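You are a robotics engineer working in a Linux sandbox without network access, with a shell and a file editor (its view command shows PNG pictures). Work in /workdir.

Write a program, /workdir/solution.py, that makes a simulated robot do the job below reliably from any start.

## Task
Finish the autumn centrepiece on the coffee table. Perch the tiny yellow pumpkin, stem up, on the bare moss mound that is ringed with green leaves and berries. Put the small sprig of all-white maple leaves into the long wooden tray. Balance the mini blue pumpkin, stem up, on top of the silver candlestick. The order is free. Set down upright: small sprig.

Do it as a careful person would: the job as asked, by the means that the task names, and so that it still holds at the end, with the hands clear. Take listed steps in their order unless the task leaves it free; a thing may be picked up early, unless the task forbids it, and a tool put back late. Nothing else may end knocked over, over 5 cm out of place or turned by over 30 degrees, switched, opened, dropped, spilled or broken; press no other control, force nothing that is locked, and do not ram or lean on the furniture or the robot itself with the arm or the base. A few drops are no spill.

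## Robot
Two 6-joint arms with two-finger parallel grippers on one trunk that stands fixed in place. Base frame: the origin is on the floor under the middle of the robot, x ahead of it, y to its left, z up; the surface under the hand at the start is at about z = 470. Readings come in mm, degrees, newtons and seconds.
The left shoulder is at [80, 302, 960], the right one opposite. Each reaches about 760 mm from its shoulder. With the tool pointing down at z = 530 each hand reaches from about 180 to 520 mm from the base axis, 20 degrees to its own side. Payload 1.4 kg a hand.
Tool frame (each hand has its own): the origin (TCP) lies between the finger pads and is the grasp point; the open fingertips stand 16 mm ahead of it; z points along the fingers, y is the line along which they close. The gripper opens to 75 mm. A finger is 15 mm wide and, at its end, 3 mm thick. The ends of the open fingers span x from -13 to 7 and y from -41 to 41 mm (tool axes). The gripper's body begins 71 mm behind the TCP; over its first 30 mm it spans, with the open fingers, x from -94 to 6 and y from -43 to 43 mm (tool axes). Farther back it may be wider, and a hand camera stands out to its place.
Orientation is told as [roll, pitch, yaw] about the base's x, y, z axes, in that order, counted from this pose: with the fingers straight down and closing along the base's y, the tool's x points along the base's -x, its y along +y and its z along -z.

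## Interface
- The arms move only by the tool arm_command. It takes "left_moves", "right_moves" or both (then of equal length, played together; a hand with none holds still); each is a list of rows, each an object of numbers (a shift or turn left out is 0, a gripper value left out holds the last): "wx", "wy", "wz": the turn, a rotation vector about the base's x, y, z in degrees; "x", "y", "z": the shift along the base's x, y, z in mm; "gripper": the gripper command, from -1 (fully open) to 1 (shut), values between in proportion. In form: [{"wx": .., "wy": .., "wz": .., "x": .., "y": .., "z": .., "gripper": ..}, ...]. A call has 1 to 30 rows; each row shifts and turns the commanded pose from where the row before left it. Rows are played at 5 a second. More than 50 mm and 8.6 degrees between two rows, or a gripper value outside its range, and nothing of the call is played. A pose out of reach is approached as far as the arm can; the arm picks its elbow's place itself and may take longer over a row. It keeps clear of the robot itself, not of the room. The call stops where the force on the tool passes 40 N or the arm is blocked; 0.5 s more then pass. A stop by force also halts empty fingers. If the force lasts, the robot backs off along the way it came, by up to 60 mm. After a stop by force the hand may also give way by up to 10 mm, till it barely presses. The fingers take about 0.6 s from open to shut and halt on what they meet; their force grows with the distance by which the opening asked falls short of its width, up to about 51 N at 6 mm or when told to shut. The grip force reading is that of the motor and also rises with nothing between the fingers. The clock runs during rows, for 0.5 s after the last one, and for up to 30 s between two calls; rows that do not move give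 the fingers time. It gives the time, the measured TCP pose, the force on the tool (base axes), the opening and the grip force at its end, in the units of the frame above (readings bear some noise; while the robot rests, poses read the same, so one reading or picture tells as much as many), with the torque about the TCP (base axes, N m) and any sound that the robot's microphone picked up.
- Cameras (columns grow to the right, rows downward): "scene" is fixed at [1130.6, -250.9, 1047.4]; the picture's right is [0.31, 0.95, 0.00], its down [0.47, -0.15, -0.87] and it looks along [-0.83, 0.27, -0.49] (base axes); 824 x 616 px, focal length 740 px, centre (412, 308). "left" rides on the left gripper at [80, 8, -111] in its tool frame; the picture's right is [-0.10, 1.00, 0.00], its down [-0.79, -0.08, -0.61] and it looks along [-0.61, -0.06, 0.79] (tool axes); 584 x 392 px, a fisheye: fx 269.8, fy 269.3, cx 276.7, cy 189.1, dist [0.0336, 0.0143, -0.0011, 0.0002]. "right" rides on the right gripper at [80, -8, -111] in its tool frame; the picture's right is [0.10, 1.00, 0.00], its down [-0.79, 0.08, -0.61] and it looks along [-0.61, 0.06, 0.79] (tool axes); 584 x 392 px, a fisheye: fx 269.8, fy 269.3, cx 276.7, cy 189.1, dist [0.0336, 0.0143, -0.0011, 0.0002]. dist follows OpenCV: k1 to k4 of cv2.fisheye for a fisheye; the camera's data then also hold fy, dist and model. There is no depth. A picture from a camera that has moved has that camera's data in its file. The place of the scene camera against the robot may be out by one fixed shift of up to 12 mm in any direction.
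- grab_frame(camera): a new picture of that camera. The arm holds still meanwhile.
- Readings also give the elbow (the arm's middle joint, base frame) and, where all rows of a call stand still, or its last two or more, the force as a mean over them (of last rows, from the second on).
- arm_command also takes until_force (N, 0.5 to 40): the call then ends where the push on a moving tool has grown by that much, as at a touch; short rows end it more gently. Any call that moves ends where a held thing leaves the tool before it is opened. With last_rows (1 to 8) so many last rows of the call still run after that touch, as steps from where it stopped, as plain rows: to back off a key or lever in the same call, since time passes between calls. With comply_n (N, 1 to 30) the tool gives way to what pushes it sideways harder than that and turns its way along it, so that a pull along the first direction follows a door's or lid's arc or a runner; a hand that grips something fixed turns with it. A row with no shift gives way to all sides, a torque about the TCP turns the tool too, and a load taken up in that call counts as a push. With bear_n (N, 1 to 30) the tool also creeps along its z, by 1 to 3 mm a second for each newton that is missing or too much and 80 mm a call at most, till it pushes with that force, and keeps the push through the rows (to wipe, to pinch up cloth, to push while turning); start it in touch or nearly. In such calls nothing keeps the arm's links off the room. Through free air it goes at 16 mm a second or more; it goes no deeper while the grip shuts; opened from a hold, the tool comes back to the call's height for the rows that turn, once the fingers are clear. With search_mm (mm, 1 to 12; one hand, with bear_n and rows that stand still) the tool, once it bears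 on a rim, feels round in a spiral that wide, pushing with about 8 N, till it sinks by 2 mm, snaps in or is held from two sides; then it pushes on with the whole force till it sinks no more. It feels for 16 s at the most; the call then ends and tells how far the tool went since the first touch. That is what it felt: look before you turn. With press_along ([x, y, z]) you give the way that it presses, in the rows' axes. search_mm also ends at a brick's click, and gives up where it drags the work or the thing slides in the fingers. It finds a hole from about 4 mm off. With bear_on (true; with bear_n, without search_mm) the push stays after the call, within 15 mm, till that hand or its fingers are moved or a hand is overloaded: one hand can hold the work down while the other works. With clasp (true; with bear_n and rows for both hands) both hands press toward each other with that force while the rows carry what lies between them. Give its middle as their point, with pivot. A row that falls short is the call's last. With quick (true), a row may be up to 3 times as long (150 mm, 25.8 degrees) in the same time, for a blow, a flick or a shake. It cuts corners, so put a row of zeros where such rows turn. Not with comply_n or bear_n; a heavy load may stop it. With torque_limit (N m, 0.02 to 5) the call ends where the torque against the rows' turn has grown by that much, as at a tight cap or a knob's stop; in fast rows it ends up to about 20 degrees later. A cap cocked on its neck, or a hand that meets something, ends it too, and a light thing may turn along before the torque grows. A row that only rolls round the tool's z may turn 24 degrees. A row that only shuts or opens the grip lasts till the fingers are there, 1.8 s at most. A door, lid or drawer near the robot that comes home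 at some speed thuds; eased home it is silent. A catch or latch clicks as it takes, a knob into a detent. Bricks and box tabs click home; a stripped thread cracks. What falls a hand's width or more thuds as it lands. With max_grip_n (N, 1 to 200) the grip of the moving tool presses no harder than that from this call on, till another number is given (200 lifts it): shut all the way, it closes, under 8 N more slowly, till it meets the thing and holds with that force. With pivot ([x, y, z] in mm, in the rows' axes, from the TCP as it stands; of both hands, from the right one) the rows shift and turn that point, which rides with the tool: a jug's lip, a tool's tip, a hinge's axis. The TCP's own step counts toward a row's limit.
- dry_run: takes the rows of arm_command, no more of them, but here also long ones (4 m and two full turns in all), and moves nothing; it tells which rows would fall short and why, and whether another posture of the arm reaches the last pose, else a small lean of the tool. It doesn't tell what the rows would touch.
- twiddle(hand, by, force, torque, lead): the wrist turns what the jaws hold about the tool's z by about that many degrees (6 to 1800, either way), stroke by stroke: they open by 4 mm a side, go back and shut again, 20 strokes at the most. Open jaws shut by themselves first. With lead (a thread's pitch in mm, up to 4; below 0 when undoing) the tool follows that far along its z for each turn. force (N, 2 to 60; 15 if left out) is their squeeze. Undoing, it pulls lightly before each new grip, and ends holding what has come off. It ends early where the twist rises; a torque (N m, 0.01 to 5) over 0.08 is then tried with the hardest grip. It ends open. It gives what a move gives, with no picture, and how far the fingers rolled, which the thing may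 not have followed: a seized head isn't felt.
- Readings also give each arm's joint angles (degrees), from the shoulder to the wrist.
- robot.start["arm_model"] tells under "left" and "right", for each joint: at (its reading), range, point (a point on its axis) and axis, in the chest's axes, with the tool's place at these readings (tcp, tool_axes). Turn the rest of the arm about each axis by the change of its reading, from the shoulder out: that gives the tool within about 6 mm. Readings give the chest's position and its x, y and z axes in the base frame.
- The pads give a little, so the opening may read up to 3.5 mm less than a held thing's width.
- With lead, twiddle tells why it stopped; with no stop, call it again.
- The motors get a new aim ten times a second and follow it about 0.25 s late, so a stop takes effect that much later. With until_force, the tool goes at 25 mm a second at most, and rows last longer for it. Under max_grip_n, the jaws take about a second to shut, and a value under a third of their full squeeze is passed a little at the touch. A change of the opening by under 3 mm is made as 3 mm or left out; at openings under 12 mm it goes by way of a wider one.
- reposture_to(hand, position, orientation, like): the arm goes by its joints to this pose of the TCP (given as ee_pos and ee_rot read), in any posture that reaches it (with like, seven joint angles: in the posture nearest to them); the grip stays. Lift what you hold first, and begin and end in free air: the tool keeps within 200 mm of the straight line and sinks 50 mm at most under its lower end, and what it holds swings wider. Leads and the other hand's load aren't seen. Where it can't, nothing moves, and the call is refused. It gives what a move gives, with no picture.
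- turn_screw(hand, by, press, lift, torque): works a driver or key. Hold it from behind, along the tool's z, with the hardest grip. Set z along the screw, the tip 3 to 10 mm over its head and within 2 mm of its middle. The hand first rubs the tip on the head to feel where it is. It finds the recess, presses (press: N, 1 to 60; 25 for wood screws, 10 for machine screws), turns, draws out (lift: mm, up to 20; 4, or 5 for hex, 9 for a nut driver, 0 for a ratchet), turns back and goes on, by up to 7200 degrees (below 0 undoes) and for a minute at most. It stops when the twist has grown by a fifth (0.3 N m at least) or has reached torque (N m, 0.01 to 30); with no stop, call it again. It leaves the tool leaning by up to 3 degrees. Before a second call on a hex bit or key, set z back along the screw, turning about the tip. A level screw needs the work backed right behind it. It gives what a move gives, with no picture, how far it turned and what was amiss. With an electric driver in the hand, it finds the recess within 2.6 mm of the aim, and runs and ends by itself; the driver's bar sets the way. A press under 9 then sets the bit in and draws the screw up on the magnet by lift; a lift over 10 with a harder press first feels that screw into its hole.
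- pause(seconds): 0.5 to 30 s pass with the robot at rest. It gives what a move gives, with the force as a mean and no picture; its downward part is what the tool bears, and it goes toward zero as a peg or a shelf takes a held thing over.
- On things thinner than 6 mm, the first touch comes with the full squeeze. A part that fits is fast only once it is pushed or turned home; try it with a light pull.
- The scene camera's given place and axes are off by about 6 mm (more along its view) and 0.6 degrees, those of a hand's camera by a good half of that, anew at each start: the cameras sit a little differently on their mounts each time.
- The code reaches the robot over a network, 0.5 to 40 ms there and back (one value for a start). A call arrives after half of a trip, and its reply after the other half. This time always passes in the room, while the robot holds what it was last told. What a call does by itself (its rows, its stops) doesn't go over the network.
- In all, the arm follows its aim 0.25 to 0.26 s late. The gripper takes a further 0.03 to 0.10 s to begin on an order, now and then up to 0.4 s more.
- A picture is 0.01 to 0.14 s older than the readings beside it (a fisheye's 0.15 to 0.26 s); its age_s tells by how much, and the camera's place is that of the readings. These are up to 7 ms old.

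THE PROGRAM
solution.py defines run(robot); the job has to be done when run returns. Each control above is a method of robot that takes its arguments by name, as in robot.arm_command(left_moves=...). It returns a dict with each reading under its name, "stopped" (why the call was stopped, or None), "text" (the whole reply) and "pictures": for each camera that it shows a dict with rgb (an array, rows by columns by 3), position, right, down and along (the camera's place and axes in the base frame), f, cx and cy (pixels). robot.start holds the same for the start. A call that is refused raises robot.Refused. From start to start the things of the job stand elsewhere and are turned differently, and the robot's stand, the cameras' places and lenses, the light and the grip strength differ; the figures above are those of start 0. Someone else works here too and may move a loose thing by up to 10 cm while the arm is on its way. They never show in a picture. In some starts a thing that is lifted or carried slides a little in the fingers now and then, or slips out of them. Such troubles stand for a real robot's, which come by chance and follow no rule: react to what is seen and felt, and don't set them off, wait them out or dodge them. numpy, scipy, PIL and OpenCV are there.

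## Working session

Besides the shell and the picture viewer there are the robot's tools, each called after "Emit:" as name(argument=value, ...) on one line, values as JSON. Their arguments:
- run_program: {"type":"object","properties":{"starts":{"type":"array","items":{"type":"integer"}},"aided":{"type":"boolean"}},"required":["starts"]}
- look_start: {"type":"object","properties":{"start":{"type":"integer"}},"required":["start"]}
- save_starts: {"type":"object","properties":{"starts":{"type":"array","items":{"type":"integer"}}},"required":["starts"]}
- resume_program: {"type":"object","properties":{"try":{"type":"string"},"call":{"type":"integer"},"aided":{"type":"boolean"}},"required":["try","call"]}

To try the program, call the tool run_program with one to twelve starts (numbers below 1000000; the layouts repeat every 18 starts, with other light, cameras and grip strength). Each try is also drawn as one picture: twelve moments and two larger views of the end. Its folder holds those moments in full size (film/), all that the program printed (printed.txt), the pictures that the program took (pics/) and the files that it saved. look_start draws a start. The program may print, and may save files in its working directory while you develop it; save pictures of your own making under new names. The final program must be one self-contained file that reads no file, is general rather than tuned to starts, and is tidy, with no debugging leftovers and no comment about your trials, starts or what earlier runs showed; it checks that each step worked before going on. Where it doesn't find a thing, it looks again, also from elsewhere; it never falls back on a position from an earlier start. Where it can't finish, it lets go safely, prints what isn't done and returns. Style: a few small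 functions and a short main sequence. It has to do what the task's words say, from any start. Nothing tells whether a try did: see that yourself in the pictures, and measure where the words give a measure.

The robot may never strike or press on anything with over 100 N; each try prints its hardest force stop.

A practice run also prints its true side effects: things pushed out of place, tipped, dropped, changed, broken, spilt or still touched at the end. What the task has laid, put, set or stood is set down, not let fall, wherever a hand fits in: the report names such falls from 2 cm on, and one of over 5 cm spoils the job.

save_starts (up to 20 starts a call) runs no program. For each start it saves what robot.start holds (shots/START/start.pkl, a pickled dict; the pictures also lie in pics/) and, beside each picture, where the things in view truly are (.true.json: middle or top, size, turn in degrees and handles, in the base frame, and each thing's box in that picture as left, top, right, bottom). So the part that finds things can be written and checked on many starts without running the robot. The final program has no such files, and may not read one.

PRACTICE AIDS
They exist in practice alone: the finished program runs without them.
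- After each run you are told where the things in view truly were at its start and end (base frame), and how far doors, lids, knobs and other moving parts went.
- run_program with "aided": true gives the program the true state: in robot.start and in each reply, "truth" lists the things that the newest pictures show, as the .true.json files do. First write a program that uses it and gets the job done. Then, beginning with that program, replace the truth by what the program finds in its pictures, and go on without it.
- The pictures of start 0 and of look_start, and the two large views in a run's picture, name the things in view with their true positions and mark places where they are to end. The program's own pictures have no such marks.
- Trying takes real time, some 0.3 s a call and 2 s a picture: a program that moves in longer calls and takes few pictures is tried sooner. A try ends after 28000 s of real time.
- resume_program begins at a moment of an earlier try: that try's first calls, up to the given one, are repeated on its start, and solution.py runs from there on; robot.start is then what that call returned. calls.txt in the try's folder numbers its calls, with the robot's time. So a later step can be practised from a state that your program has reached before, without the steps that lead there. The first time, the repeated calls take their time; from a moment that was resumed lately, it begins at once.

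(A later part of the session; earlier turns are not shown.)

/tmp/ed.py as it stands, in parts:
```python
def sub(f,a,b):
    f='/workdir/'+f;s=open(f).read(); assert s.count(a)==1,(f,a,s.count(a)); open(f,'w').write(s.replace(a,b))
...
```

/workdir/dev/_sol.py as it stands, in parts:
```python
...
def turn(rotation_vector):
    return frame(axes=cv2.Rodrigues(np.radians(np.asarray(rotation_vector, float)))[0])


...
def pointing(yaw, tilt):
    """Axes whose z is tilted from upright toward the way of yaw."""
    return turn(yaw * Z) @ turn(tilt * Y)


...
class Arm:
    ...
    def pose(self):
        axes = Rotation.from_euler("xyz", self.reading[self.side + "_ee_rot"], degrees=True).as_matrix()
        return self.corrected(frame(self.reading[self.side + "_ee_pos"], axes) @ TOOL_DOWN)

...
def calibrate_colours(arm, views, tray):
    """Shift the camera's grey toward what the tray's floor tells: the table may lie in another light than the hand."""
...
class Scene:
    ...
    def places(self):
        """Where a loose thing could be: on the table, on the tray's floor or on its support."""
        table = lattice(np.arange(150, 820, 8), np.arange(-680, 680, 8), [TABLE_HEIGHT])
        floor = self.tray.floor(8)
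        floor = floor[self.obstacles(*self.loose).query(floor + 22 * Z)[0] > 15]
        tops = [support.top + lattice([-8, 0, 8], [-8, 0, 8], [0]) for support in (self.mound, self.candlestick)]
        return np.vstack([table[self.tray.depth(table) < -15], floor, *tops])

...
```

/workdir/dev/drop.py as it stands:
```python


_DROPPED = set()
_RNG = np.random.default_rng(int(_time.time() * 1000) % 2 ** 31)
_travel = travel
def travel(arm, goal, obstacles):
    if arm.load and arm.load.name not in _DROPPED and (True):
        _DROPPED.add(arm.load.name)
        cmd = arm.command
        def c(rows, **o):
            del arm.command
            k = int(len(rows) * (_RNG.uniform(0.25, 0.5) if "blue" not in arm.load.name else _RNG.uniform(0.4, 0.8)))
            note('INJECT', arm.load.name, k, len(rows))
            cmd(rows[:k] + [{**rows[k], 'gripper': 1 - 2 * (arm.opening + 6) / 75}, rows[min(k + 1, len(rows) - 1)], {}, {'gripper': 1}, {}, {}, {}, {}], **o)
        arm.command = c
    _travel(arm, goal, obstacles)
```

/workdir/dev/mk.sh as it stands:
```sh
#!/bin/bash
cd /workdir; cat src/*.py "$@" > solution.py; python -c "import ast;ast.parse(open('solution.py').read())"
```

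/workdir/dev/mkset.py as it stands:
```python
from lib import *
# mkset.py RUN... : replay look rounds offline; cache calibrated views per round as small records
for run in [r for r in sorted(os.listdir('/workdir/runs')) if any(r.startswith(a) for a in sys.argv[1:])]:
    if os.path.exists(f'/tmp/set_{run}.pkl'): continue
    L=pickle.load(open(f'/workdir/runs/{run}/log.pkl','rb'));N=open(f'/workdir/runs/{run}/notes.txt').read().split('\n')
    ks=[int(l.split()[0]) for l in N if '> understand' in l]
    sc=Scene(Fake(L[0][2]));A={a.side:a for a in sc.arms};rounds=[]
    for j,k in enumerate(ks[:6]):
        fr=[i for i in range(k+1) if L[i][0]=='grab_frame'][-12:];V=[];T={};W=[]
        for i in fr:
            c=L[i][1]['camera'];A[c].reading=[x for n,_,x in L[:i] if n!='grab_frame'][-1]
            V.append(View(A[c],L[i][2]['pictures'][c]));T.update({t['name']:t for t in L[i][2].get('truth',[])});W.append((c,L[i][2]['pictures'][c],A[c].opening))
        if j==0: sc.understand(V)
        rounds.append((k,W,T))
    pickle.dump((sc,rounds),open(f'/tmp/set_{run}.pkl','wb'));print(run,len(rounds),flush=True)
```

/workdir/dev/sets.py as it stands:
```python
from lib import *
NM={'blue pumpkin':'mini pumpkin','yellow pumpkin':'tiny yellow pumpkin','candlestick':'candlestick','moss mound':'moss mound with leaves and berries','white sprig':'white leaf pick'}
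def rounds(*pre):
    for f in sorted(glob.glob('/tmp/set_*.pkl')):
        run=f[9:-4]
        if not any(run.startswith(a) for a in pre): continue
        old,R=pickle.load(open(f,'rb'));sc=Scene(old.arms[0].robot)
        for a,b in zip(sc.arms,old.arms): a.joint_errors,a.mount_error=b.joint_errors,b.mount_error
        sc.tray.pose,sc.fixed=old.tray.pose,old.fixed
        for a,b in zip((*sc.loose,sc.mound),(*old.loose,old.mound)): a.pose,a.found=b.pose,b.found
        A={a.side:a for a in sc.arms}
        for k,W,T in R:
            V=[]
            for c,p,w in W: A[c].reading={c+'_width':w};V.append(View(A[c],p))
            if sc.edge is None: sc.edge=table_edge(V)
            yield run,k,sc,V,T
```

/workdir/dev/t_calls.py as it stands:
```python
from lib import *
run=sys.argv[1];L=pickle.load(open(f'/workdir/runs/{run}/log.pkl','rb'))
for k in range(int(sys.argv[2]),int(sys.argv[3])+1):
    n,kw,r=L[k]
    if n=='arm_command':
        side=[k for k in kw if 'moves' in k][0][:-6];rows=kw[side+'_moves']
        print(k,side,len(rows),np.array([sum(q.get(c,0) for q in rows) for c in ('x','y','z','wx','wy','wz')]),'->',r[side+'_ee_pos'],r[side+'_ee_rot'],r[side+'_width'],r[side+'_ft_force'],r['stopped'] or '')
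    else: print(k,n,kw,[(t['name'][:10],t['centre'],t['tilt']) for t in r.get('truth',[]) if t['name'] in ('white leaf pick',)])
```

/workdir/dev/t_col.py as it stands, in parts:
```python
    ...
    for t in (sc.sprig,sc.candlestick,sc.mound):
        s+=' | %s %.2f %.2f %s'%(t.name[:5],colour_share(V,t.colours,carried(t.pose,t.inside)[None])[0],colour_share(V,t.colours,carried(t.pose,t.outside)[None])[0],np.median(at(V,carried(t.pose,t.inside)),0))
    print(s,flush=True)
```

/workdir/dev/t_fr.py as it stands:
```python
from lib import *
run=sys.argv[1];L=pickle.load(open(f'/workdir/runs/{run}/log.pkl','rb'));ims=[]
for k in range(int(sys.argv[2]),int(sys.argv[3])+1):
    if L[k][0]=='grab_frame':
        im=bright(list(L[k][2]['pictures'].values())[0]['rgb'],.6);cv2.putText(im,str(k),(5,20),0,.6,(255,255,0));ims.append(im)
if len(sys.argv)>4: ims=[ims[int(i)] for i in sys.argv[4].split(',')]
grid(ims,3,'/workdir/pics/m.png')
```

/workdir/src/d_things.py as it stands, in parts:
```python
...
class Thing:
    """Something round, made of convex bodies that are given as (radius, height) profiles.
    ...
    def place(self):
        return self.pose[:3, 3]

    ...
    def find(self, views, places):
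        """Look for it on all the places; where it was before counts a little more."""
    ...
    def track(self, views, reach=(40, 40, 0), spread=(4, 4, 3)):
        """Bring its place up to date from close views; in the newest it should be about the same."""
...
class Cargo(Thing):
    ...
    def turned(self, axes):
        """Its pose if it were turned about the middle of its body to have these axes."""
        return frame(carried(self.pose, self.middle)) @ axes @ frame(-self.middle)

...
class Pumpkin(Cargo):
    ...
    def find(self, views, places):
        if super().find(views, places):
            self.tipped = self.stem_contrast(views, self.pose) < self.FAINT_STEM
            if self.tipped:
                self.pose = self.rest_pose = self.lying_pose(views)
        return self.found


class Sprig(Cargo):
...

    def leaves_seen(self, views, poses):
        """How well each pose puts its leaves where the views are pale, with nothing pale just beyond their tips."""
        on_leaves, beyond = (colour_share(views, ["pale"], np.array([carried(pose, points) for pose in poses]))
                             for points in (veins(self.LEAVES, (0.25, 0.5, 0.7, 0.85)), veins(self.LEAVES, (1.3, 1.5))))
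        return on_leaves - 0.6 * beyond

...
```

Emit:
run_program(starts=[2035,2037,2038,2039], aided=true)

```text
start 2035: the program ran to its end; ended at 574 s after 318 calls; force stops 0; side effects: none; picture: runs/028_start2035/film.png
truly, at the start (base frame, mm): tiny yellow pumpkin middle [307.0, 287.0, 494.0], turned -11.0 degrees; moss mound with leaves and berries middle [579.0, 272.0, 538.0], turned -90.0 degrees; white leaf pick middle [388.0, 111.0, 530.0], turned -97.0 degrees; mini pumpkin middle [411.0, -27.0, 500.0], turned 39.0 degrees; candlestick middle [347.0, -208.0, 540.0], turned 23.0 degrees; small mint pumpkin middle [579.0, -145.0, 567.0], turned -90.0 degrees; pine cone middle [512.0, -97.0, 502.0], turned 10.0 degrees; pine cone middle [501.0, -56.0, 497.0], turned -40.0 degrees; pine cone middle [511.0, 301.0, 502.0], turned 160.0 degrees; pearl pumpkin middle [569.0, -22.0, 548.0], turned -90.0 degrees; large acorn middle [500.0, 242.0, 491.0], turned 53.0 degrees; pine cone middle [502.0, 17.0, 499.0], turned -90.0 degrees; pine cone middle [515.0, -197.0, 502.0], turned 60.0 degrees; pine cone middle [512.0, 188.0, 502.0], turned -90.0 degrees; pine cone middle [515.0, 58.0, 502.0], turned -40.0 degrees; low moss mound with white leaves middle [589.0, -143.0, 541.0], turned -90.0 degrees
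truly, at the end (base frame, mm): tiny yellow pumpkin middle [586.0, 264.0, 568.0], turned -43.0 degrees; moss mound with leaves and berries middle [579.0, 271.0, 538.0], turned -90.0 degrees; white leaf pick middle [557.0, 123.0, 538.0], turned 12.0 degrees; mini pumpkin middle [347.0, -207.0, 640.0], turned 33.0 degrees; candlestick middle [347.0, -208.0, 540.0], turned 23.0 degrees; pine cone middle [520.0, -317.0, 502.0], turned 110.0 degrees; pine cone middle [511.0, 301.0, 502.0], turned 160.0 degrees; large acorn middle [504.0, -259.0, 491.0], turned 127.0 degrees; large acorn middle [500.0, 242.0, 491.0], turned 53.0 degrees
Trouble: the white sprig slipped out of the fingers.
Trouble: the left arm did not get where it was sent.
Trouble: the yellow pumpkin slipped out of the fingers.
Trouble: the blue pumpkin slipped out of the fingers.

start 2037: the program ran to its end; ended at 1004 s after 570 calls; force stops 0; side effects: none; picture: runs/028_start2037/film.png
truly, at the start (base frame, mm): tiny yellow pumpkin middle [429.0, 395.0, 494.0], turned -115.0 degrees; moss mound with leaves and berries middle [579.0, 401.0, 538.0], turned -90.0 degrees; white leaf pick middle [341.0, 257.0, 530.0], turned 8.0 degrees; mini pumpkin middle [285.0, 33.0, 500.0], turned -50.0 degrees; candlestick middle [399.0, 51.0, 540.0], turned -74.0 degrees; small mint pumpkin middle [579.0, -16.0, 567.0], turned -90.0 degrees; pine cone middle [512.0, 31.0, 502.0], turned 10.0 degrees; pine cone middle [501.0, 73.0, 497.0], turned -40.0 degrees; pine cone middle [515.0, -68.0, 502.0], turned 60.0 degrees; large acorn middle [504.0, -130.0, 491.0], turned 127.0 degrees; large acorn middle [500.0, 371.0, 491.0], turned 53.0 degrees; pine cone middle [512.0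, 317.0, 502.0], turned -90.0 degrees; pearl pumpkin middle [569.0, 106.0, 548.0], turned -90.0 degrees; pine cone middle [502.0, 146.0, 499.0], turned -90.0 degrees; pine cone middle [511.0, 430.0, 502.0], turned 160.0 degrees; low moss mound with white leaves middle [589.0, -14.0, 541.0], turned -90.0 degrees
truly, at the end (base frame, mm): tiny yellow pumpkin middle [583.0, 394.0, 568.0], turned 91.0 degrees; moss mound with leaves and berries middle [579.0, 401.0, 538.0], turned -90.0 degrees; white leaf pick middle [581.0, -142.0, 538.0], turned 63.0 degrees; centre tray top [581.0, 117.0, 478.0], turned -90.0 degrees; mini pumpkin middle [406.0, 47.0, 640.0], turned 6.0 degrees; candlestick middle [399.0, 51.0, 540.0], turned -74.0 degrees; pine cone middle [511.0, 430.0, 502.0], turned 160.0 degrees; large acorn middle [500.0, 371.0, 491.0], turned 53.0 degrees; pine cone middle [512.0, 317.0, 502.0], turned -90.0 degrees
Trouble: the white sprig slipped out of the fingers.
Trouble: the white sprig slipped out of the fingers.
Trouble: the white sprig had fallen over and has to be looked at again.
Trouble: the yellow pumpkin slipped out of the fingers.
Trouble: the yellow pumpkin had fallen over and has to be looked at again.
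Trouble: the yellow pumpkin had fallen over and has to be looked at again.
Trouble: the blue pumpkin slipped out of the fingers.
Trouble: the right arm did not get where it was sent.

start 2038: the program ran to its end; ended at 989 s after 559 calls; force stops 0; side effects: mini blue was dropped, not set down; yellow pumpkin was dropped, not set down; picture: runs/028_start2038/film.png
truly, at the start (base frame, mm): tiny yellow pumpkin middle [396.0, 319.0, 494.0], turned 39.0 degrees; moss mound with leaves and berries middle [615.0, 219.0, 538.0], turned -90.0 degrees; white leaf pick middle [421.0, 130.0, 530.0], turned 140.0 degrees; centre tray top [617.0, -65.0, 478.0], turned -90.0 degrees; mini pumpkin middle [384.0, -27.0, 500.0], turned -66.0 degrees; candlestick middle [409.0, -269.0, 540.0], turned -23.0 degrees; pine cone middle [537.0, -109.0, 497.0], turned -40.0 degrees; small mint pumpkin middle [615.0, -198.0, 567.0], turned -90.0 degrees; pine cone middle [548.0, -151.0, 502.0], turned 10.0 degrees; pearl pumpkin middle [605.0, -76.0, 548.0], turned -90.0 degrees; pine cone middle [538.0, -36.0, 499.0], turned -90.0 degrees; pine cone middle [551.0, 5.0, 502.0], turned -40.0 degrees; pine cone middle [551.0, -250.0, 502.0], turned 60.0 degrees; low moss mound with white leaves middle [625.0, -196.0, 541.0], turned -90.0 degrees; centrepiece tray middle [617.0, -65.0, 492.0], turned -90.0 degrees; large acorn middle [540.0, -312.0, 491.0], turned 127.0 degrees
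truly, at the end (base frame, mm): tiny yellow pumpkin middle [624.0, 209.0, 568.0], turned 10.0 degrees; moss mound with leaves and berries middle [616.0, 218.0, 538.0], turned -90.0 degrees; white leaf pick middle [559.0, 57.0, 538.0], turned 61.0 degrees; centre tray top [617.0, -65.0, 478.0], turned -90.0 degrees; mini pumpkin middle [410.0, -267.0, 640.0], turned 161.0 degrees; candlestick middle [409.0, -269.0, 540.0], turned -23.0 degrees; pine cone middle [556.0, -370.0, 502.0], turned 110.0 degrees; large acorn middle [540.0, -312.0, 491.0], turned 127.0 degrees
Trouble: the white sprig slipped out of the fingers.
Trouble: the yellow pumpkin slipped out of the fingers.
Trouble: the yellow pumpkin had fallen over and has to be looked at again.
Trouble: the yellow pumpkin had fallen over and has to be looked at again.
Trouble: the blue pumpkin is not where it should be.
Trouble: the blue pumpkin slipped out of the fingers.
Trouble: the blue pumpkin had fallen over and has to be looked at again.
Trouble: the blue pumpkin had fallen over and has to be looked at again.

start 2039: the program ran to its end; ended at 919 s after 483 calls; force stops 0; side effects: white leaf pick was dropped, not set down; picture: runs/028_start2039/film.png
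truly, at the start (base frame, mm): tiny yellow pumpkin middle [356.0, -103.0, 494.0], turned 88.0 degrees; moss mound with leaves and berries middle [529.0, 32.0, 538.0], turned -90.0 degrees; white leaf pick middle [252.0, -124.0, 530.0], turned 0.0 degrees; centre tray top [531.0, -252.0, 478.0], turned -90.0 degrees; mini pumpkin middle [294.0, -264.0, 500.0], turned -86.0 degrees; candlestick middle [302.0, -459.0, 540.0], turned -40.0 degrees; large acorn middle [450.0, 2.0, 491.0], turned 53.0 degrees; pine cone middle [461.0, 61.0, 502.0], turned 160.0 degrees; pine cone middle [462.0, -52.0, 502.0], turned -90.0 degrees; small mint pumpkin middle [529.0, -385.0, 567.0], turned -90.0 degrees; pine cone middle [465.0, -437.0, 502.0], turned 60.0 degrees; large acorn middle [454.0, -499.0, 491.0], turned 127.0 degrees; pine cone middle [462.0, -337.0, 502.0], turned 10.0 degrees; pine cone middle [470.0, -557.0, 502.0], turned 110.0 degrees; pine cone middle [451.0, -296.0, 497.0], turned -40.0 degrees; low moss mound with white leaves middle [539.0, -383.0, 541.0], turned -90.0 degrees
truly, at the end (base frame, mm): tiny yellow pumpkin middle [387.0, -59.0, 494.0], turned 83.0 degrees; moss mound with leaves and berries middle [540.0, 32.0, 538.0], turned -91.0 degrees; white leaf pick middle [276.0, -219.0, 530.0], turned -54.0 degrees; centre tray top [537.0, -252.0, 478.0], turned -91.0 degrees; mini pumpkin middle [303.0, -463.0, 640.0], turned -121.0 degrees; candlestick middle [302.0, -459.0, 540.0], turned -40.0 degrees; large acorn middle [455.0, -497.0, 491.0], turned 129.0 degrees; pine cone middle [467.0, -435.0, 502.0], turned 59.0 degrees; small mint pumpkin middle [532.0, -385.0, 567.0], turned -91.0 degrees; pine cone middle [469.0, -555.0, 502.0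], turned 109.0 degrees; pine cone middle [466.0, -336.0, 502.0], turned 9.0 degrees; pine cone middle [455.0, -295.0, 497.0], turned -41.0 degrees; low moss mound with white leaves middle [542.0, -383.0, 541.0], turned -91.0 degrees; pearl pumpkin middle [525.0, -262.0, 548.0], turned -91.0 degrees; pine cone middle [458.0, -222.0, 499.0], turned -91.0 degrees; pine cone middle [597.0, -563.0, 502.0], turned -51.0 degrees
Trouble: the white sprig slipped out of the fingers.
Trouble: the fingers missed the white sprig.
Trouble: the white sprig had fallen over and has to be looked at again.
Trouble: the yellow pumpkin is not where it should be.
Trouble: the left arm did not get where it was sent.
Trouble: the left arm did not get where it was sent.
Trouble: the blue pumpkin slipped out of the fingers.
Trouble: the left arm did not get where it was sent.
Trouble: the right arm did not get where it was sent.
Trouble: the white sprig had fallen over and has to be looked at again.
Not done: the white sprig is not in the tray.
Not done: the yellow pumpkin is not on the moss mound.
```

```bash
cd /workdir; grep -v "tray \[" runs/028_start2039/notes.txt | grep -v "candlestick True\|blue pumpkin True\|off by [5-9]\.\|back_off\|track blue\|track cand" | cut -c1-150 | sed -n '/yellow pumpkin is not/,$p' | head -90
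```

```text
175 TROUBLE pick_up the yellow pumpkin is not where it should be
186 SOUND ['heard: thud']
204 > understand
204    white sprig True [403.9  -4.3 501.1] 0.48 TIPPED [168.  90.]
204    yellow pumpkin True [365.2 -27.2 468.6] 0.54
204    moss mound True [528.7  29.4 470.1] 0.67
204    planned yellow pumpkin left [5] cost 29 direct  0.4s
204 > pick_up yellow pumpkin
207   track yellow pumpkin [355.4 -37.5 465.1] moved [ -9.8 -10.3  -3.5] m 0.45 err [-13.6   0.5  -3.9] tilt 1 w 65.3
209   track yellow pumpkin [353.3 -35.8 466.5] moved [-2.1  1.8  1.3] m 0.90 err [-15.7   2.2  -2.5] tilt 1 w 65.3
210    off by 16.3 {'tolerance': 12} 4
210 TROUBLE pick_up the left arm did not get where it was sent
211    off by 16.6 {} 12
239 > understand
239    white sprig True [409.3 -12.4 497.7] 0.44 TIPPED [180.  90.]
239    yellow pumpkin True [378.7 -50.9 466.5] 0.61
239    moss mound True [527.8  28.9 471.1] 0.64
239    planned yellow pumpkin left [6] cost 31 direct  0.4s
239 > pick_up yellow pumpkin
243   track yellow pumpkin [370.1 -48.7 466.5] moved [-8.6  2.2 -0. ] m 0.80 err [-16.9   2.3  -3.5] tilt 0 w 65.3
245   track yellow pumpkin [371.4 -48.8 465.6] moved [ 1.3 -0.1 -1. ] m 0.82 err [-15.6   2.2  -4.4] tilt 0 w 65.3
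246    off by 12.6 {'tolerance': 12} 4
246 TROUBLE pick_up the left arm did not get where it was sent
247    off by 15.6 {} 12
275 > understand
275    white sprig True [413.7 -16.8 494.7] 0.52 TIPPED [180.  90.]
275    yellow pumpkin True [381.4 -57.4 466.6] 0.63
275    moss mound True [530.3  27.9 471.2] 0.57
275    planned blue pumpkin right [2] cost 0 direct  0.4s
275 > pick_up blue pumpkin
290    planned blue pumpkin right [] cost 0 direct  0.0s
290 > set_down candlestick right
290 INJECT blue pumpkin 11 23
291 SOUND ['heard: thud']
291    off by 119.5 {} 22
291 TROUBLE set_down the blue pumpkin slipped out of the fingers
319 > understand
319    white sprig True [414.8 -13.8 500.6] 0.53 TIPPED [180.  90.]
319    yellow pumpkin True [381.4 -57.  466.2] 0.66
319    moss mound True [531.7  28.5 470. ] 0.63
319    planned blue pumpkin left [10] cost 29 direct TIPPED 0.3s
319 > pick_up blue pumpkin
333    planned blue pumpkin left [] cost 13 direct TIPPED 0.1s
333 > set_down left
342 > touch_down left
347   sank [-5.3  7.8 -5.7  1.   0.7 -0.1] foot [264.5 208.6 491.3] [-0.9, -2.8, -5.4] [-54.2 105.7  60.   37.5  37.   38.6]
349    off by 13.3 {'tolerance': 12} 10
349 TROUBLE set_down the left arm did not get where it was sent
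378 > understand
378    white sprig True [412.2 -17.9 497.3] 0.48 TIPPED [180.  90.]
378    yellow pumpkin True [382.1 -56.9 466.7] 0.63
378    moss mound True [529.7  28.1 470.7] 0.64
378    planned blue pumpkin right [5] cost 13 direct  0.3s
378 > pick_up blue pumpkin
397    planned blue pumpkin right [] cost 5 direct  0.0s
397 > set_down candlestick right
406 > touch_down right
412   sank [-1.2  0.6 -9.4  0.1  0.4 -0.1] foot [ 297.  -458.3  611.6] [-0.5, -1.1, -2.5] [-25.3  52.1 132.5 -44.  -22.4  39.2]
416    planned white sprig right [10] cost 26 direct TIPPED 0.9s
416 > pick_up white sprig
420   track white sprig [415.6 -10.1 511.7] moved [ 3.4  7.8 14.4] m 0.46 err [51.7  6.9 68.7] tilt 89 w 63.0
422   track white sprig [426.6  -7.2 507.9] moved [11.   2.9 -3.9] m 0.47 err [62.7  9.8 64.9] tilt 89 w 63.0
424   track white sprig [434.9  -5.  505.3] moved [ 8.3  2.2 -2.6] m 0.49 err [71.1 11.  62.3] tilt 89 w 63.0
426   track white sprig [437.6  -4.7 504.6] moved [ 2.7  0.3 -0.7] m 0.48 err [69.   9.4 59.6] tilt 85 w 63.4
433    off by 18.5 {'tolerance': 40} 4
434    planned white sprig right [] cost 0 direct TIPPED 0.1s
434 > set_down right
435    off by 30.3 {} 23
435 TROUBLE set_down the right arm did not get where it was sent
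462 > understand
462    white sprig True [441.   -9.6 511.1] 0.48 TIPPED [178.9  90.5]
462    yellow pumpkin True [377.5 -60.5 465.6] 0.76
462    moss mound True [539.1  26.7 469.5] 0.63
462    planned white sprig right [] cost 0 direct TIPPED 0.1s
462 > set_down right
471 > touch_down right
476   sank [-1.2 -0.3 -5.5  0.1 -0.2 -0.1] foot [ 272.2 -199.   488. ] [2.3, 0.7, -0.8] [24.1 90.1 70.5 31.5  0.4  1.8]
```

```bash
cd /workdir/dev; grep -v "tray \[" ../runs/028_start2039/notes.txt | grep  "sprig\|sank" | cut -c1-150 | sed -n 9,32p; python t_fr.py 028_start2039 108 176 0,2,3,5,-2,-1; python t_calls.py 028_start2039 132 142
```

```text
42 INJECT white sprig 11 28
43 TROUBLE set_down the white sprig slipped out of the fingers
71    white sprig True [ 282.7 -185.3  475.7] 0.56
71    planned white sprig left [6] cost 4 direct  0.9s
71 > pick_up white sprig
74   track white sprig [ 281.4 -188.6  476.4] moved [-1.4 -3.3  0.8] m 0.61 err [-3.5 29.8 35.4] tilt 87 w 44.2
76   track white sprig [ 281.4 -189.3  476.2] moved [-0.  -0.7 -0.2] m 0.47 err [-3.5 29.1 35.2] tilt 87 w 44.2
78   track white sprig [ 281.5 -188.8  476.2] moved [ 0.2  0.6 -0. ] m 0.59 err [-3.3 29.7 35.2] tilt 87 w 44.2
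80   track white sprig [ 281.6 -188.5  476.6] moved [0.1 0.2 0.4] m 0.51 err [-3.3 29.9 35.6] tilt 87 w 44.2
81 TROUBLE pick_up the fingers missed the white sprig
111    white sprig True [ 288.6 -158.2  504. ] 0.66 TIPPED [-102.   90.]
111    planned white sprig right [10] cost 15 direct TIPPED 0.5s
111 > pick_up white sprig
116   track white sprig [ 287.  -152.6  504.7] moved [-1.5  5.7  0.7] m 0.64 err [ 2.2 65.9 63.7] tilt 87 w 63.0
118   track white sprig [ 287.6 -151.   503.4] moved [ 0.6  1.6 -1.3] m 0.56 err [ 2.8 66.6 60.4] tilt 86 w 63.0
120   track white sprig [ 287.4 -143.5  501.1] moved [-0.2  7.4 -2.3] m 0.52 err [ 6.8 72.5 58.1] tilt 86 w 63.0
122   track white sprig [ 288.2 -140.1  500.5] moved [ 0.7  3.4 -0.6] m 0.41 err [ 5.7 67.4 53.5] tilt 91 w 63.0
127    planned white sprig right [] cost 6 direct TIPPED 0.0s
141   sank [-0.1  0.  -5.6  0.4 -0.4 -0. ] foot [270.2  10.6 487.7] [4.7, 5.1, -4.0] [43.3 99.5 40.8 40.7 20.5 52.8]
171    white sprig False [270.2  10.6 487.7] 0.41 TIPPED [0. 0.]
204    white sprig True [403.9  -4.3 501.1] 0.48 TIPPED [168.  90.]
239    white sprig True [409.3 -12.4 497.7] 0.44 TIPPED [180.  90.]
275    white sprig True [413.7 -16.8 494.7] 0.52 TIPPED [180.  90.]
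319    white sprig True [414.8 -13.8 500.6] 0.53 TIPPED [180.  90.]
132 grab_frame {'camera': 'right'} [('white leaf', [253.0, 27.0, 576.0], 31)]
133 right 5 [ -1.7  -1.1 -17.1  -0.    0.1   0.2] -> [261.8, 10.7, 533.4] [-0.2, 25.6, -12.8] 53.4 [-2.8, -2.3, 4.6] 
134 grab_frame {'camera': 'right'} [('white leaf', [252.0, 26.0, 559.0], 31)]
135 right 4 [ -0.2   0.  -14.8   0.1  -0.1   0.2] -> [261.9, 11.1, 517.1] [0.0, 25.6, -12.4] 53.4 [-3.0, -2.5, 3.8] 
136 grab_frame {'camera': 'right'} [('white leaf', [252.0, 26.0, 543.0], 31)]
137 right 2 [-0.5 -0.6 -4.3 -0.1  0.  -0.1] -> [261.2, 10.6, 513.7] [-0.1, 25.6, -12.4] 53.4 [-5.1, -3.7, 4.0] 
138 right 2 [-0.2 -0.5 -3.3 -0.   0.1 -0.1] -> [262.3, 11.1, 511.4] [-0.1, 25.7, -12.4] 53.4 [-4.6, -2.6, 5.2] 
139 right 2 [-1.8 -1.5 -4.5 -0.2  0.1 -0.1] -> [262.0, 11.4, 511.3] [-0.3, 25.7, -12.5] 53.4 [-2.8, -1.6, 6.8] 
140 right 2 [ 0.7  0.5 -1.7  0.2 -0.2 -0.1] -> [262.0, 11.5, 511.2] [-0.3, 25.8, -12.5] 53.4 [-3.5, -2.7, 6.6] 
141 right 1 [0.  0.  9.9 0.  0.  0. ] -> [261.8, 11.1, 511.5] [0.5, 25.3, -12.2] 53.4 [4.7, 5.1, -4.0] 
142 right 2 [0 0 0 0 0 0] -> [257.8, 7.2, 510.4] [-0.1, 25.8, -12.6] 67.2 [2.4, 2.1, -2.5] 
```

View /workdir/pics/m.png

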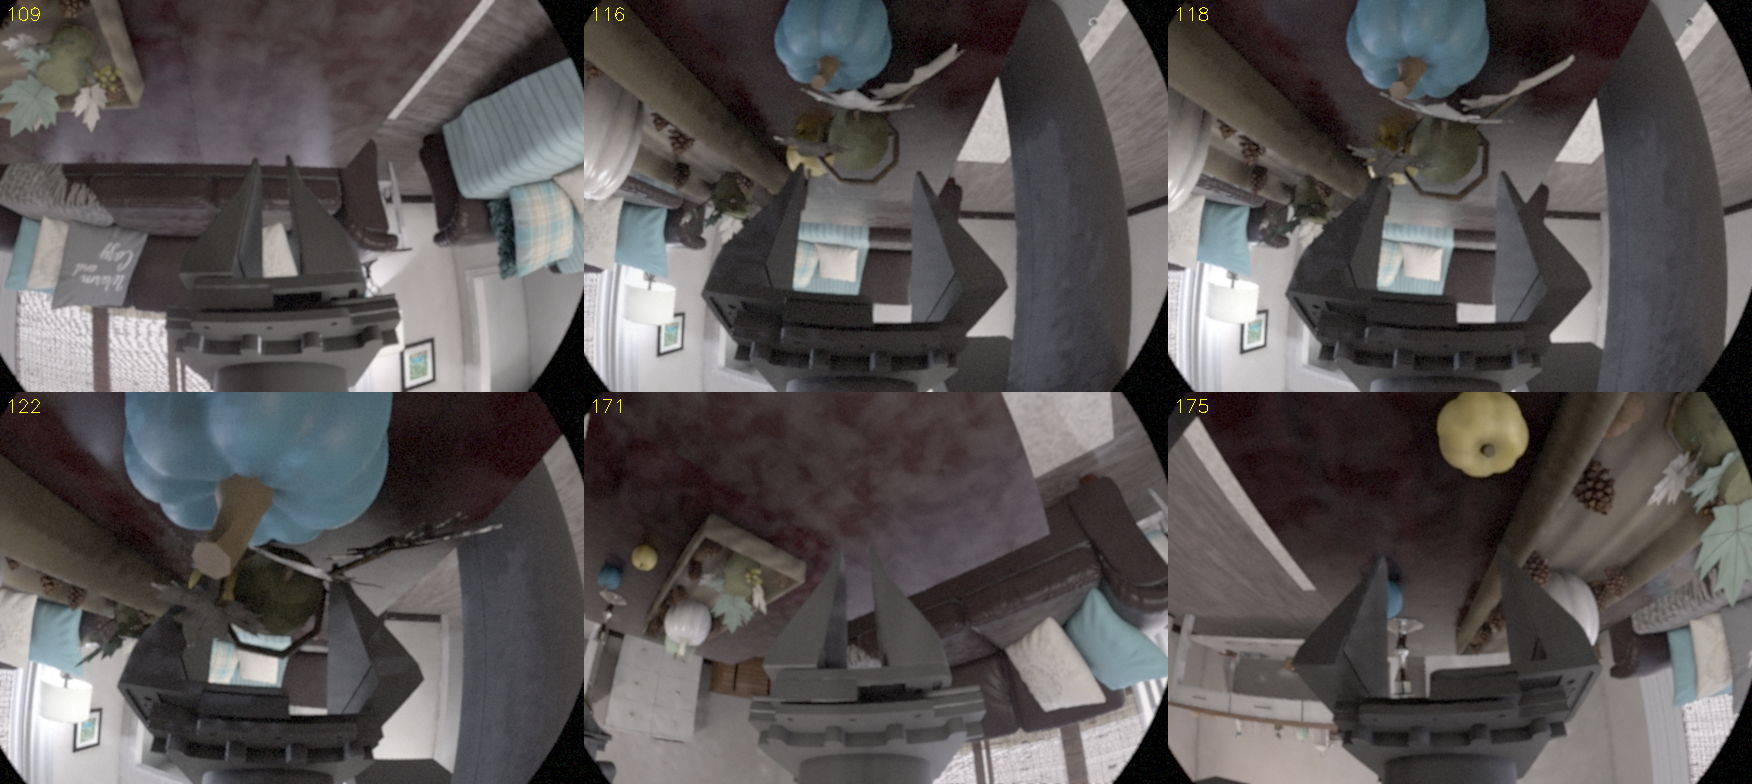

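```bash
cd /workdir; PYTHONPATH=/tmp python - <<'E'
from ed import *
sub('src/d_things.py','''    def leaves_seen(self, views, poses):''','''    def track(self, views):
        """When it lies, the hand sees it from one end, which tells little about the way along its axis."""
        super().track(views, spread=(4, 4, 0.1 if self.tipped else 3))

    def leaves_seen(self, views, poses):''')
E
cd dev; python mkset.py 028; cat > t_x.py <<'E'
from sets import *
for run,k,sc,V,T in rounds('028'):
    t=T.get('white leaf pick')
    if not t: continue
    for a in sc.arms: 
        own=[v for v in V if v.arm is a]
        if not hasattr(a,'done'): calibrate_colours(a,own,sc.tray);a.done=1
    s=sc.sprig
    if not Thing.find(s,V,sc.places()): continue
    if t['tilt']<30 and s.place[2]>473: continue
    standing=[s.pose@turn(y*Z) for y in range(0,360,2)]
    lying=[s.turned(pointing(y,tl)@turn(sp*Z)) for y,(tl,sp) in product(range(0,360,6),s.RESTS)]
    a,b=s.leaves_seen(V,standing),s.leaves_seen(V,lying)
    print(run,k,t['tilt'],s.place,t['centre'],'%.2f %.2f'%(a.max(),b.max()),flush=True)
E
python t_x.py
```

```text
028_start2035 6
028_start2037 6
028_start2038 6
028_start2039 6
028_start2035 26 0 [382.  100.5 469.4] [388.0, 111.0, 530.0] 0.55 0.35
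028_start2035 68 52 [453.9 146.1 481.1] [476.0, 166.0, 532.0] 0.43 0.51
028_start2035 102 0 [421.  141.9 468.2] [429.0, 151.0, 530.0] 0.58 0.35
028_start2037 26 0 [343.  252.2 469. ] [341.0, 257.0, 530.0] 0.59 0.39
028_start2037 70 102 [388.3 304.1 480.6] [361.0, 338.0, 495.0] 0.18 0.59
028_start2037 116 102 [385.1 298.8 481.8] [355.0, 335.0, 495.0] 0.15 0.50
028_start2037 180 0 [296.9 127.9 470. ] [299.0, 127.0, 530.0] 0.51 0.38
028_start2037 222 0 [296.9 126.  470.5] [299.0, 127.0, 530.0] 0.62 0.46
028_start2037 283 0 [297.6 128.3 468.1] [299.0, 127.0, 530.0] 0.52 0.38
028_start2038 26 0 [411.1 134.3 469.1] [421.0, 130.0, 530.0] 0.47 0.26
028_start2038 68 0 [420.1 143.7 470.1] [430.0, 140.0, 530.0] 0.45 0.18
028_start2039 27 0 [ 249.4 -125.5  468.7] [252.0, -124.0, 530.0] 0.55 0.34
028_start2039 71 87 [ 282.8 -185.2  475.8] [279.0, -217.0, 505.0] 0.50 0.53
028_start2039 111 87 [ 284.9 -175.6  484.4] [279.0, -217.0, 505.0] 0.31 0.51
028_start2039 204 90 [384.6  -3.3 480. ] [357.0, 12.0, 503.0] 0.14 0.49
028_start2039 239 89 [392.9 -10.1 482.5] [361.0, -6.0, 503.0] 0.20 0.65
```

```bash
cd /workdir; sed 's/and (True)/and "sprig" in arm.load.name/; s/uniform(0.25, 0.5)/uniform(0.3, 0.5)/' dev/drop.py > dev/drop_sprig.py; dev/mk.sh dev/tap.py dev/drop_sprig.py
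```

```text
(no output)
```

Emit:
run_program(starts=[2036,2039,2040,2041], aided=true)

```text
start 2036: the program ran to its end; ended at 345 s after 197 calls; force stops 0; side effects: none; picture: runs/029_start2036/film.png
truly, at the start (base frame, mm): tiny yellow pumpkin middle [456.0, 236.0, 494.0], turned -114.0 degrees; moss mound with leaves and berries middle [579.0, 108.0, 538.0], turned -90.0 degrees; white leaf pick middle [358.0, -64.0, 530.0], turned -35.0 degrees; centre tray top [581.0, -176.0, 478.0], turned -90.0 degrees; mini pumpkin middle [422.0, -177.0, 500.0], turned -101.0 degrees; candlestick middle [332.0, -339.0, 540.0], turned 20.0 degrees; small mint pumpkin middle [579.0, -309.0, 567.0], turned -90.0 degrees; pearl pumpkin middle [569.0, -187.0, 548.0], turned -90.0 degrees; pine cone middle [512.0, -262.0, 502.0], turned 10.0 degrees; pine cone middle [501.0, -220.0, 497.0], turned -40.0 degrees; pine cone middle [511.0, 137.0, 502.0], turned 160.0 degrees; large acorn middle [500.0, 78.0, 491.0], turned 53.0 degrees; pine cone middle [502.0, -147.0, 499.0], turned -90.0 degrees; pine cone middle [515.0, -361.0, 502.0], turned 60.0 degrees; pine cone middle [512.0, 24.0, 502.0], turned -90.0 degrees; low moss mound with white leaves middle [589.0, -307.0, 541.0], turned -90.0 degrees
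truly, at the end (base frame, mm): tiny yellow pumpkin middle [584.0, 100.0, 568.0], turned -136.0 degrees; moss mound with leaves and berries middle [579.0, 108.0, 538.0], turned -90.0 degrees; white leaf pick middle [566.0, -43.0, 538.0], turned 33.0 degrees; centre tray top [581.0, -176.0, 478.0], turned -90.0 degrees; mini pumpkin middle [332.0, -340.0, 640.0], turned -140.0 degrees; candlestick middle [332.0, -339.0, 540.0], turned 20.0 degrees; large acorn middle [504.0, -423.0, 491.0], turned 127.0 degrees; pine cone middle [520.0, -481.0, 502.0], turned 110.0 degrees; pine cone middle [515.0, -361.0, 502.0], turned 60.0 degrees; small mint pumpkin middle [579.0, -309.0, 567.0], turned -90.0 degrees; pine cone middle [512.0, -262.0, 502.0], turned 10.0 degrees; low moss mound with white leaves middle [589.0, -307.0, 541.0], turned -90.0 degrees; pine cone middle [501.0, -220.0, 497.0], turned -40.0 degrees
Trouble: the white sprig slipped out of the fingers.

start 2039: the program ran to its end; ended at 704 s after 387 calls; force stops 0; side effects: none; picture: runs/029_start2039/film.png
truly, at the start (base frame, mm): tiny yellow pumpkin middle [356.0, -103.0, 494.0], turned 88.0 degrees; moss mound with leaves and berries middle [529.0, 32.0, 538.0], turned -90.0 degrees; white leaf pick middle [252.0, -124.0, 530.0], turned 0.0 degrees; centre tray top [531.0, -252.0, 478.0], turned -90.0 degrees; mini pumpkin middle [294.0, -264.0, 500.0], turned -86.0 degrees; candlestick middle [302.0, -459.0, 540.0], turned -40.0 degrees; large acorn middle [450.0, 2.0, 491.0], turned 53.0 degrees; pine cone middle [461.0, 61.0, 502.0], turned 160.0 degrees; pine cone middle [462.0, -52.0, 502.0], turned -90.0 degrees; small mint pumpkin middle [529.0, -385.0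, 567.0], turned -90.0 degrees; pine cone middle [465.0, -437.0, 502.0], turned 60.0 degrees; large acorn middle [454.0, -499.0, 491.0], turned 127.0 degrees; pine cone middle [462.0, -337.0, 502.0], turned 10.0 degrees; pine cone middle [470.0, -557.0, 502.0], turned 110.0 degrees; pine cone middle [451.0, -296.0, 497.0], turned -40.0 degrees; low moss mound with white leaves middle [539.0, -383.0, 541.0], turned -90.0 degrees
truly, at the end (base frame, mm): tiny yellow pumpkin middle [536.0, 22.0, 569.0], turned 104.0 degrees; moss mound with leaves and berries middle [530.0, 31.0, 538.0], turned -90.0 degrees; white leaf pick middle [515.0, -110.0, 538.0], turned -27.0 degrees; centre tray top [531.0, -252.0, 478.0], turned -90.0 degrees; mini pumpkin middle [301.0, -463.0, 640.0], turned -143.0 degrees; candlestick middle [302.0, -459.0, 540.0], turned -40.0 degrees; large acorn middle [454.0, -499.0, 491.0], turned 127.0 degrees; pine cone middle [465.0, -437.0, 502.0], turned 60.0 degrees; small mint pumpkin middle [529.0, -385.0, 567.0], turned -90.0 degrees; pine cone middle [470.0, -557.0, 502.0], turned 110.0 degrees; pine cone middle [462.0, -337.0, 502.0], turned 10.0 degrees; pine cone middle [451.0, -296.0, 497.0], turned -40.0 degrees; low moss mound with white leaves middle [539.0, -383.0, 541.0], turned -90.0 degrees; pearl pumpkin middle [519.0, -262.0, 548.0], turned -90.0 degrees; pine cone middle [452.0, -223.0, 499.0], turned -90.0 degrees; pine cone middle [605.0, -442.0, 502.0], turned -100.0 degrees
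Trouble: the white sprig slipped out of the fingers.
Trouble: the white sprig is not where it should be.
Trouble: the white sprig had fallen over and has to be looked at again.
Trouble: the moss mound is not where it should be.
Trouble: the white sprig had fallen over and has to be looked at again.

start 2040: the program ran to its end; ended at 423 s after 234 calls; force stops 0; side effects: none; picture: runs/029_start2040/film.png
truly, at the start (base frame, mm): tiny yellow pumpkin middle [366.0, 237.0, 494.0], turned -132.0 degrees; moss mound with leaves and berries middle [634.0, 169.0, 538.0], turned -90.0 degrees; white leaf pick middle [337.0, 71.0, 530.0], turned 116.0 degrees; mini pumpkin middle [456.0, -82.0, 500.0], turned -38.0 degrees; candlestick middle [333.0, -184.0, 540.0], turned 118.0 degrees; small mint pumpkin middle [634.0, -248.0, 567.0], turned -90.0 degrees; pine cone middle [567.0, -201.0, 502.0], turned 10.0 degrees; pine cone middle [556.0, -159.0, 497.0], turned -40.0 degrees; pearl pumpkin middle [624.0, -126.0, 548.0], turned -90.0 degrees; pine cone middle [570.0, -300.0, 502.0], turned 60.0 degrees; pine cone middle [557.0, -86.0, 499.0], turned -90.0 degrees; pine cone middle [566.0, 198.0, 502.0], turned 160.0 degrees; low moss mound with white leaves middle [644.0, -246.0, 541.0], turned -90.0 degrees; large acorn middle [555.0, 139.0, 491.0], turned 53.0 degrees; large acorn middle [559.0, -362.0, 491.0], turned 127.0 degrees; pine cone middle [570.0, -45.0, 502.0], turned -40.0 degrees
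truly, at the end (base frame, mm): tiny yellow pumpkin middle [640.0, 161.0, 568.0], turned -157.0 degrees; moss mound with leaves and berries middle [634.0, 169.0, 538.0], turned -90.0 degrees; white leaf pick middle [623.0, -366.0, 538.0], turned 3.0 degrees; mini pumpkin middle [335.0, -183.0, 640.0], turned -38.0 degrees; candlestick middle [333.0, -184.0, 540.0], turned 118.0 degrees; pine cone middle [575.0, -420.0, 502.0], turned 110.0 degrees; large acorn middle [559.0, -362.0, 491.0], turned 127.0 degrees; pine cone middle [570.0, -300.0, 502.0], turned 60.0 degrees
Trouble: the white sprig slipped out of the fingers.
Trouble: the yellow pumpkin is not where it should be.

start 2041: the program ran to its end; ended at 356 s after 198 calls; force stops 0; side effects: none; picture: runs/029_start2041/film.png
truly, at the start (base frame, mm): tiny yellow pumpkin middle [429.0, 336.0, 494.0], turned -94.0 degrees; moss mound with leaves and berries middle [629.0, 308.0, 538.0], turned -90.0 degrees; white leaf pick middle [338.0, 189.0, 530.0], turned 86.0 degrees; mini pumpkin middle [362.0, 38.0, 500.0], turned -19.0 degrees; candlestick middle [433.0, -166.0, 540.0], turned -115.0 degrees; pine cone middle [551.0, -20.0, 497.0], turned -40.0 degrees; pine cone middle [562.0, -62.0, 502.0], turned 10.0 degrees; pine cone middle [552.0, 53.0, 499.0], turned -90.0 degrees; small mint pumpkin middle [629.0, -109.0, 567.0], turned -90.0 degrees; pearl pumpkin middle [619.0, 13.0, 548.0], turned -90.0 degrees; pine cone middle [565.0, -161.0, 502.0], turned 60.0 degrees; pine cone middle [565.0, 94.0, 502.0], turned -40.0 degrees; large acorn middle [554.0, -223.0, 491.0], turned 127.0 degrees; pine cone middle [561.0, 337.0, 502.0], turned 160.0 degrees;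 large acorn middle [550.0, 278.0, 491.0], turned 53.0 degrees; pine cone middle [562.0, 224.0, 502.0], turned -90.0 degrees
truly, at the end (base frame, mm): tiny yellow pumpkin middle [636.0, 299.0, 568.0], turned -134.0 degrees; moss mound with leaves and berries middle [630.0, 307.0, 538.0], turned -90.0 degrees; white leaf pick middle [613.0, -226.0, 538.0], turned 12.0 degrees; mini pumpkin middle [434.0, -166.0, 640.0], turned -48.0 degrees; candlestick middle [433.0, -166.0, 540.0], turned -115.0 degrees; pine cone middle [561.0, 337.0, 502.0], turned 160.0 degrees; large acorn middle [550.0, 278.0, 491.0], turned 53.0 degrees
Trouble: the white sprig slipped out of the fingers.
```

```bash
cd /workdir/dev; grep -n "mound\|TROUBLE\|track yellow" ../runs/029_start2039/notes.txt | cut -c1-150; grep -h "track moss\|track candle" ../runs/02[3-9]*/notes.txt | grep -o "\(moss mound\|candlestick\).* m [0-9.]*" | awk '{print $1, $NF}' | sort | awk '{a[$1]=a[$1]" "$2} END{for(k in a) print k, substr(a[k],1,120)}'
```

```text
6:27    moss mound True [528.9  27.9 470.6] 0.61
18:45 TROUBLE set_down the white sprig slipped out of the fingers
27:73    moss mound True [529.7  28.1 469.8] 0.70
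33:80 TROUBLE pick_up the white sprig is not where it should be
42:107    moss mound True [527.8  28.4 471.6] 0.58
62:170    moss mound True [528.8  27.3 471.3] 0.60
66:174   track yellow pumpkin [ 347.1 -102.7  468.4] moved [-2.   1.3  0.9] m 1.00 err [-10.9   0.3  -1.6] tilt 0 w 64.0
67:176   track yellow pumpkin [ 347.  -102.9  468.2] moved [-0.1 -0.2 -0.2] m 1.00 err [-11.    0.1  -1.8] tilt 0 w 64.0
68:178   track yellow pumpkin [ 346.6 -103.   468.2] moved [-0.3 -0.1 -0.1] m 0.93 err [-11.4  -0.   -1.8] tilt 0 w 64.0
69:180   track yellow pumpkin [ 346.9 -102.9  467.8] moved [ 0.3  0.2 -0.3] m 0.90 err [-11.1   0.1  -2.2] tilt 0 w 64.0
70:183   track yellow pumpkin [ 347.5 -100.   491.2] moved [ 1.1  0.9 -0.7] m 0.88 err [-9.5 -1.  -1.8] tilt 0 w 48.3
72:183 > set_down moss mound left
73:185   track yellow pumpkin [529.1  32.5 592.8] moved [0.3 0.4 0.9] m 0.84 err [-8.9  5.5 -4.2] tilt 0 w 48.3
74:185   track moss mound [525.5  28.6 474.4] moved [-3.3  1.2  3.1] m 0.84 err [-9.5  4.6 -3.6] tilt 0 w 48.3
75:187   track yellow pumpkin [529.6  27.8 581.9] moved [-0.1 -0.1 -0.2] m 0.84 err [-10.4   2.8  -4.1] tilt 1 w 48.3
76:187   track moss mound [525.5  28.6 474.4] moved [0. 0. 0.] m 0.28 err [-9.5  4.6 -3.6] tilt 0 w 48.3
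77:187 TROUBLE set_down the moss mound is not where it should be
88:215    moss mound True [529.3  27.8 470.9] 0.66
91:215 > set_down moss mound left
92:217   track yellow pumpkin [528.   31.2 589.8] moved [-0.  -0.  -1.6] m 0.96 err [-11.    4.2  -1.2] tilt 5 w 48.0
93:217   track moss mound [525.5  26.6 473.5] moved [-3.7 -1.2  2.7] m 0.80 err [-9.5  2.6 -4.5] tilt 0 w 48.0
95:219   track yellow pumpkin [533.8  23.6 581.5] moved [ 0.   0.1 -0. ] m 0.96 err [-11.2   3.6  -1.5] tilt 5 w 48.0
96:219   track moss mound [524.2  27.1 474.4] moved [-1.4  0.5  0.8] m 0.84 err [-10.8   3.1  -3.6] tilt 0 w 48.0
97:221   track yellow pumpkin [523.9  27.  564.7] moved [-0.  -0.   0.1] m 0.96 err [-12.1   3.   -1.3] tilt 5 w 48.0
98:221   track moss mound [524.6  26.4 473.6] moved [ 0.4 -0.7 -0.8] m 1.00 err [-10.4   2.4  -4.4] tilt 0 w 48.0
99:223   track yellow pumpkin [528.1  25.2 551.6] moved [ 0.   0.  -0.1] m 1.00 err [-11.9   4.2  -1.4] tilt 5 w 48.0
102:234   track yellow pumpkin [527.3  24.  540.2] moved [-0.4 -1.8 -0.1] m 1.00 err [-8.7  2.  -0.8] tilt 5 w 65.0
140:323    moss mound True [524.6  26.4 473.6] 1.00
162:385    moss mound True [524.6  26.4 473.6] 1.00
moss  0.00 0.00 0.00 0.24 0.28 0.36 0.64 0.65 0.68 0.68 0.70 0.72 0.75 0.76 0.76 0.76 0.76 0.76 0.76 0.76 0.77 0.80 0.80 0.80
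candlestick  0.61 0.63 0.64 0.65 0.66 0.70 0.70 0.71 0.71 0.71 0.72 0.73 0.73 0.73 0.74 0.75 0.77 0.77 0.77 0.77 0.77 0.78 0.79 0.80
```

```bash
cd /workdir; for f in runs/0{1[5-9],2}*/notes.txt; do grep -B1 "not where it should" $f | grep track | sed "s|^|${f:5:14} |"; done | awk '{for(i=1;i<=NF;i++) if($i=="m") m=$(i+1); if(m>0) print}' | cut -c1-150
```

```text
017_start10100 60   track white sprig [565.3 -51.4 477.9] moved [0. 0. 0.] sc 0.36 m 0.68 w 43.5
019_start110/n 155   track yellow pumpkin [532.7 145.4 501.5] moved [0. 0. 0.] m 0.23 err [-14.3  -1.6  36.5] tilt 87 w 64.5
020_start113/n 118   track white sprig [ 282.9 -154.1  481.8] moved [0. 0. 0.] m 0.53 err [19.5  3.4 52.8] tilt 68 w 44.0
020_start113/n 304   track white sprig [ 281.5 -166.9  480.3] moved [0. 0. 0.] m 0.45 err [18.  -9.4 51.3] tilt 68 w 44.3
021_start126/n 236   track moss mound [400.2 133.2 471.4] moved [0. 0. 0.] m 0.40 err [-36.8  28.2  17.4] tilt 72 w 47.9
023_start2003/ 78   track moss mound [524.   28.7 473.8] moved [0. 0. 0.] m 0.24 w 48.4
023_start2010/ 31   track white sprig [326.1  39.  468.7] moved [0. 0. 0.] m 0.50 w 44.0
029_start2039/ 80   track white sprig [ 307.4 -140.6  499.2] moved [0. 0. 0.] m 0.41 err [44.5 65.7 60.2] tilt 95 w 63.0
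029_start2039/ 187   track moss mound [525.5  28.6 474.4] moved [0. 0. 0.] m 0.28 err [-9.5  4.6 -3.6] tilt 0 w 48.3
```

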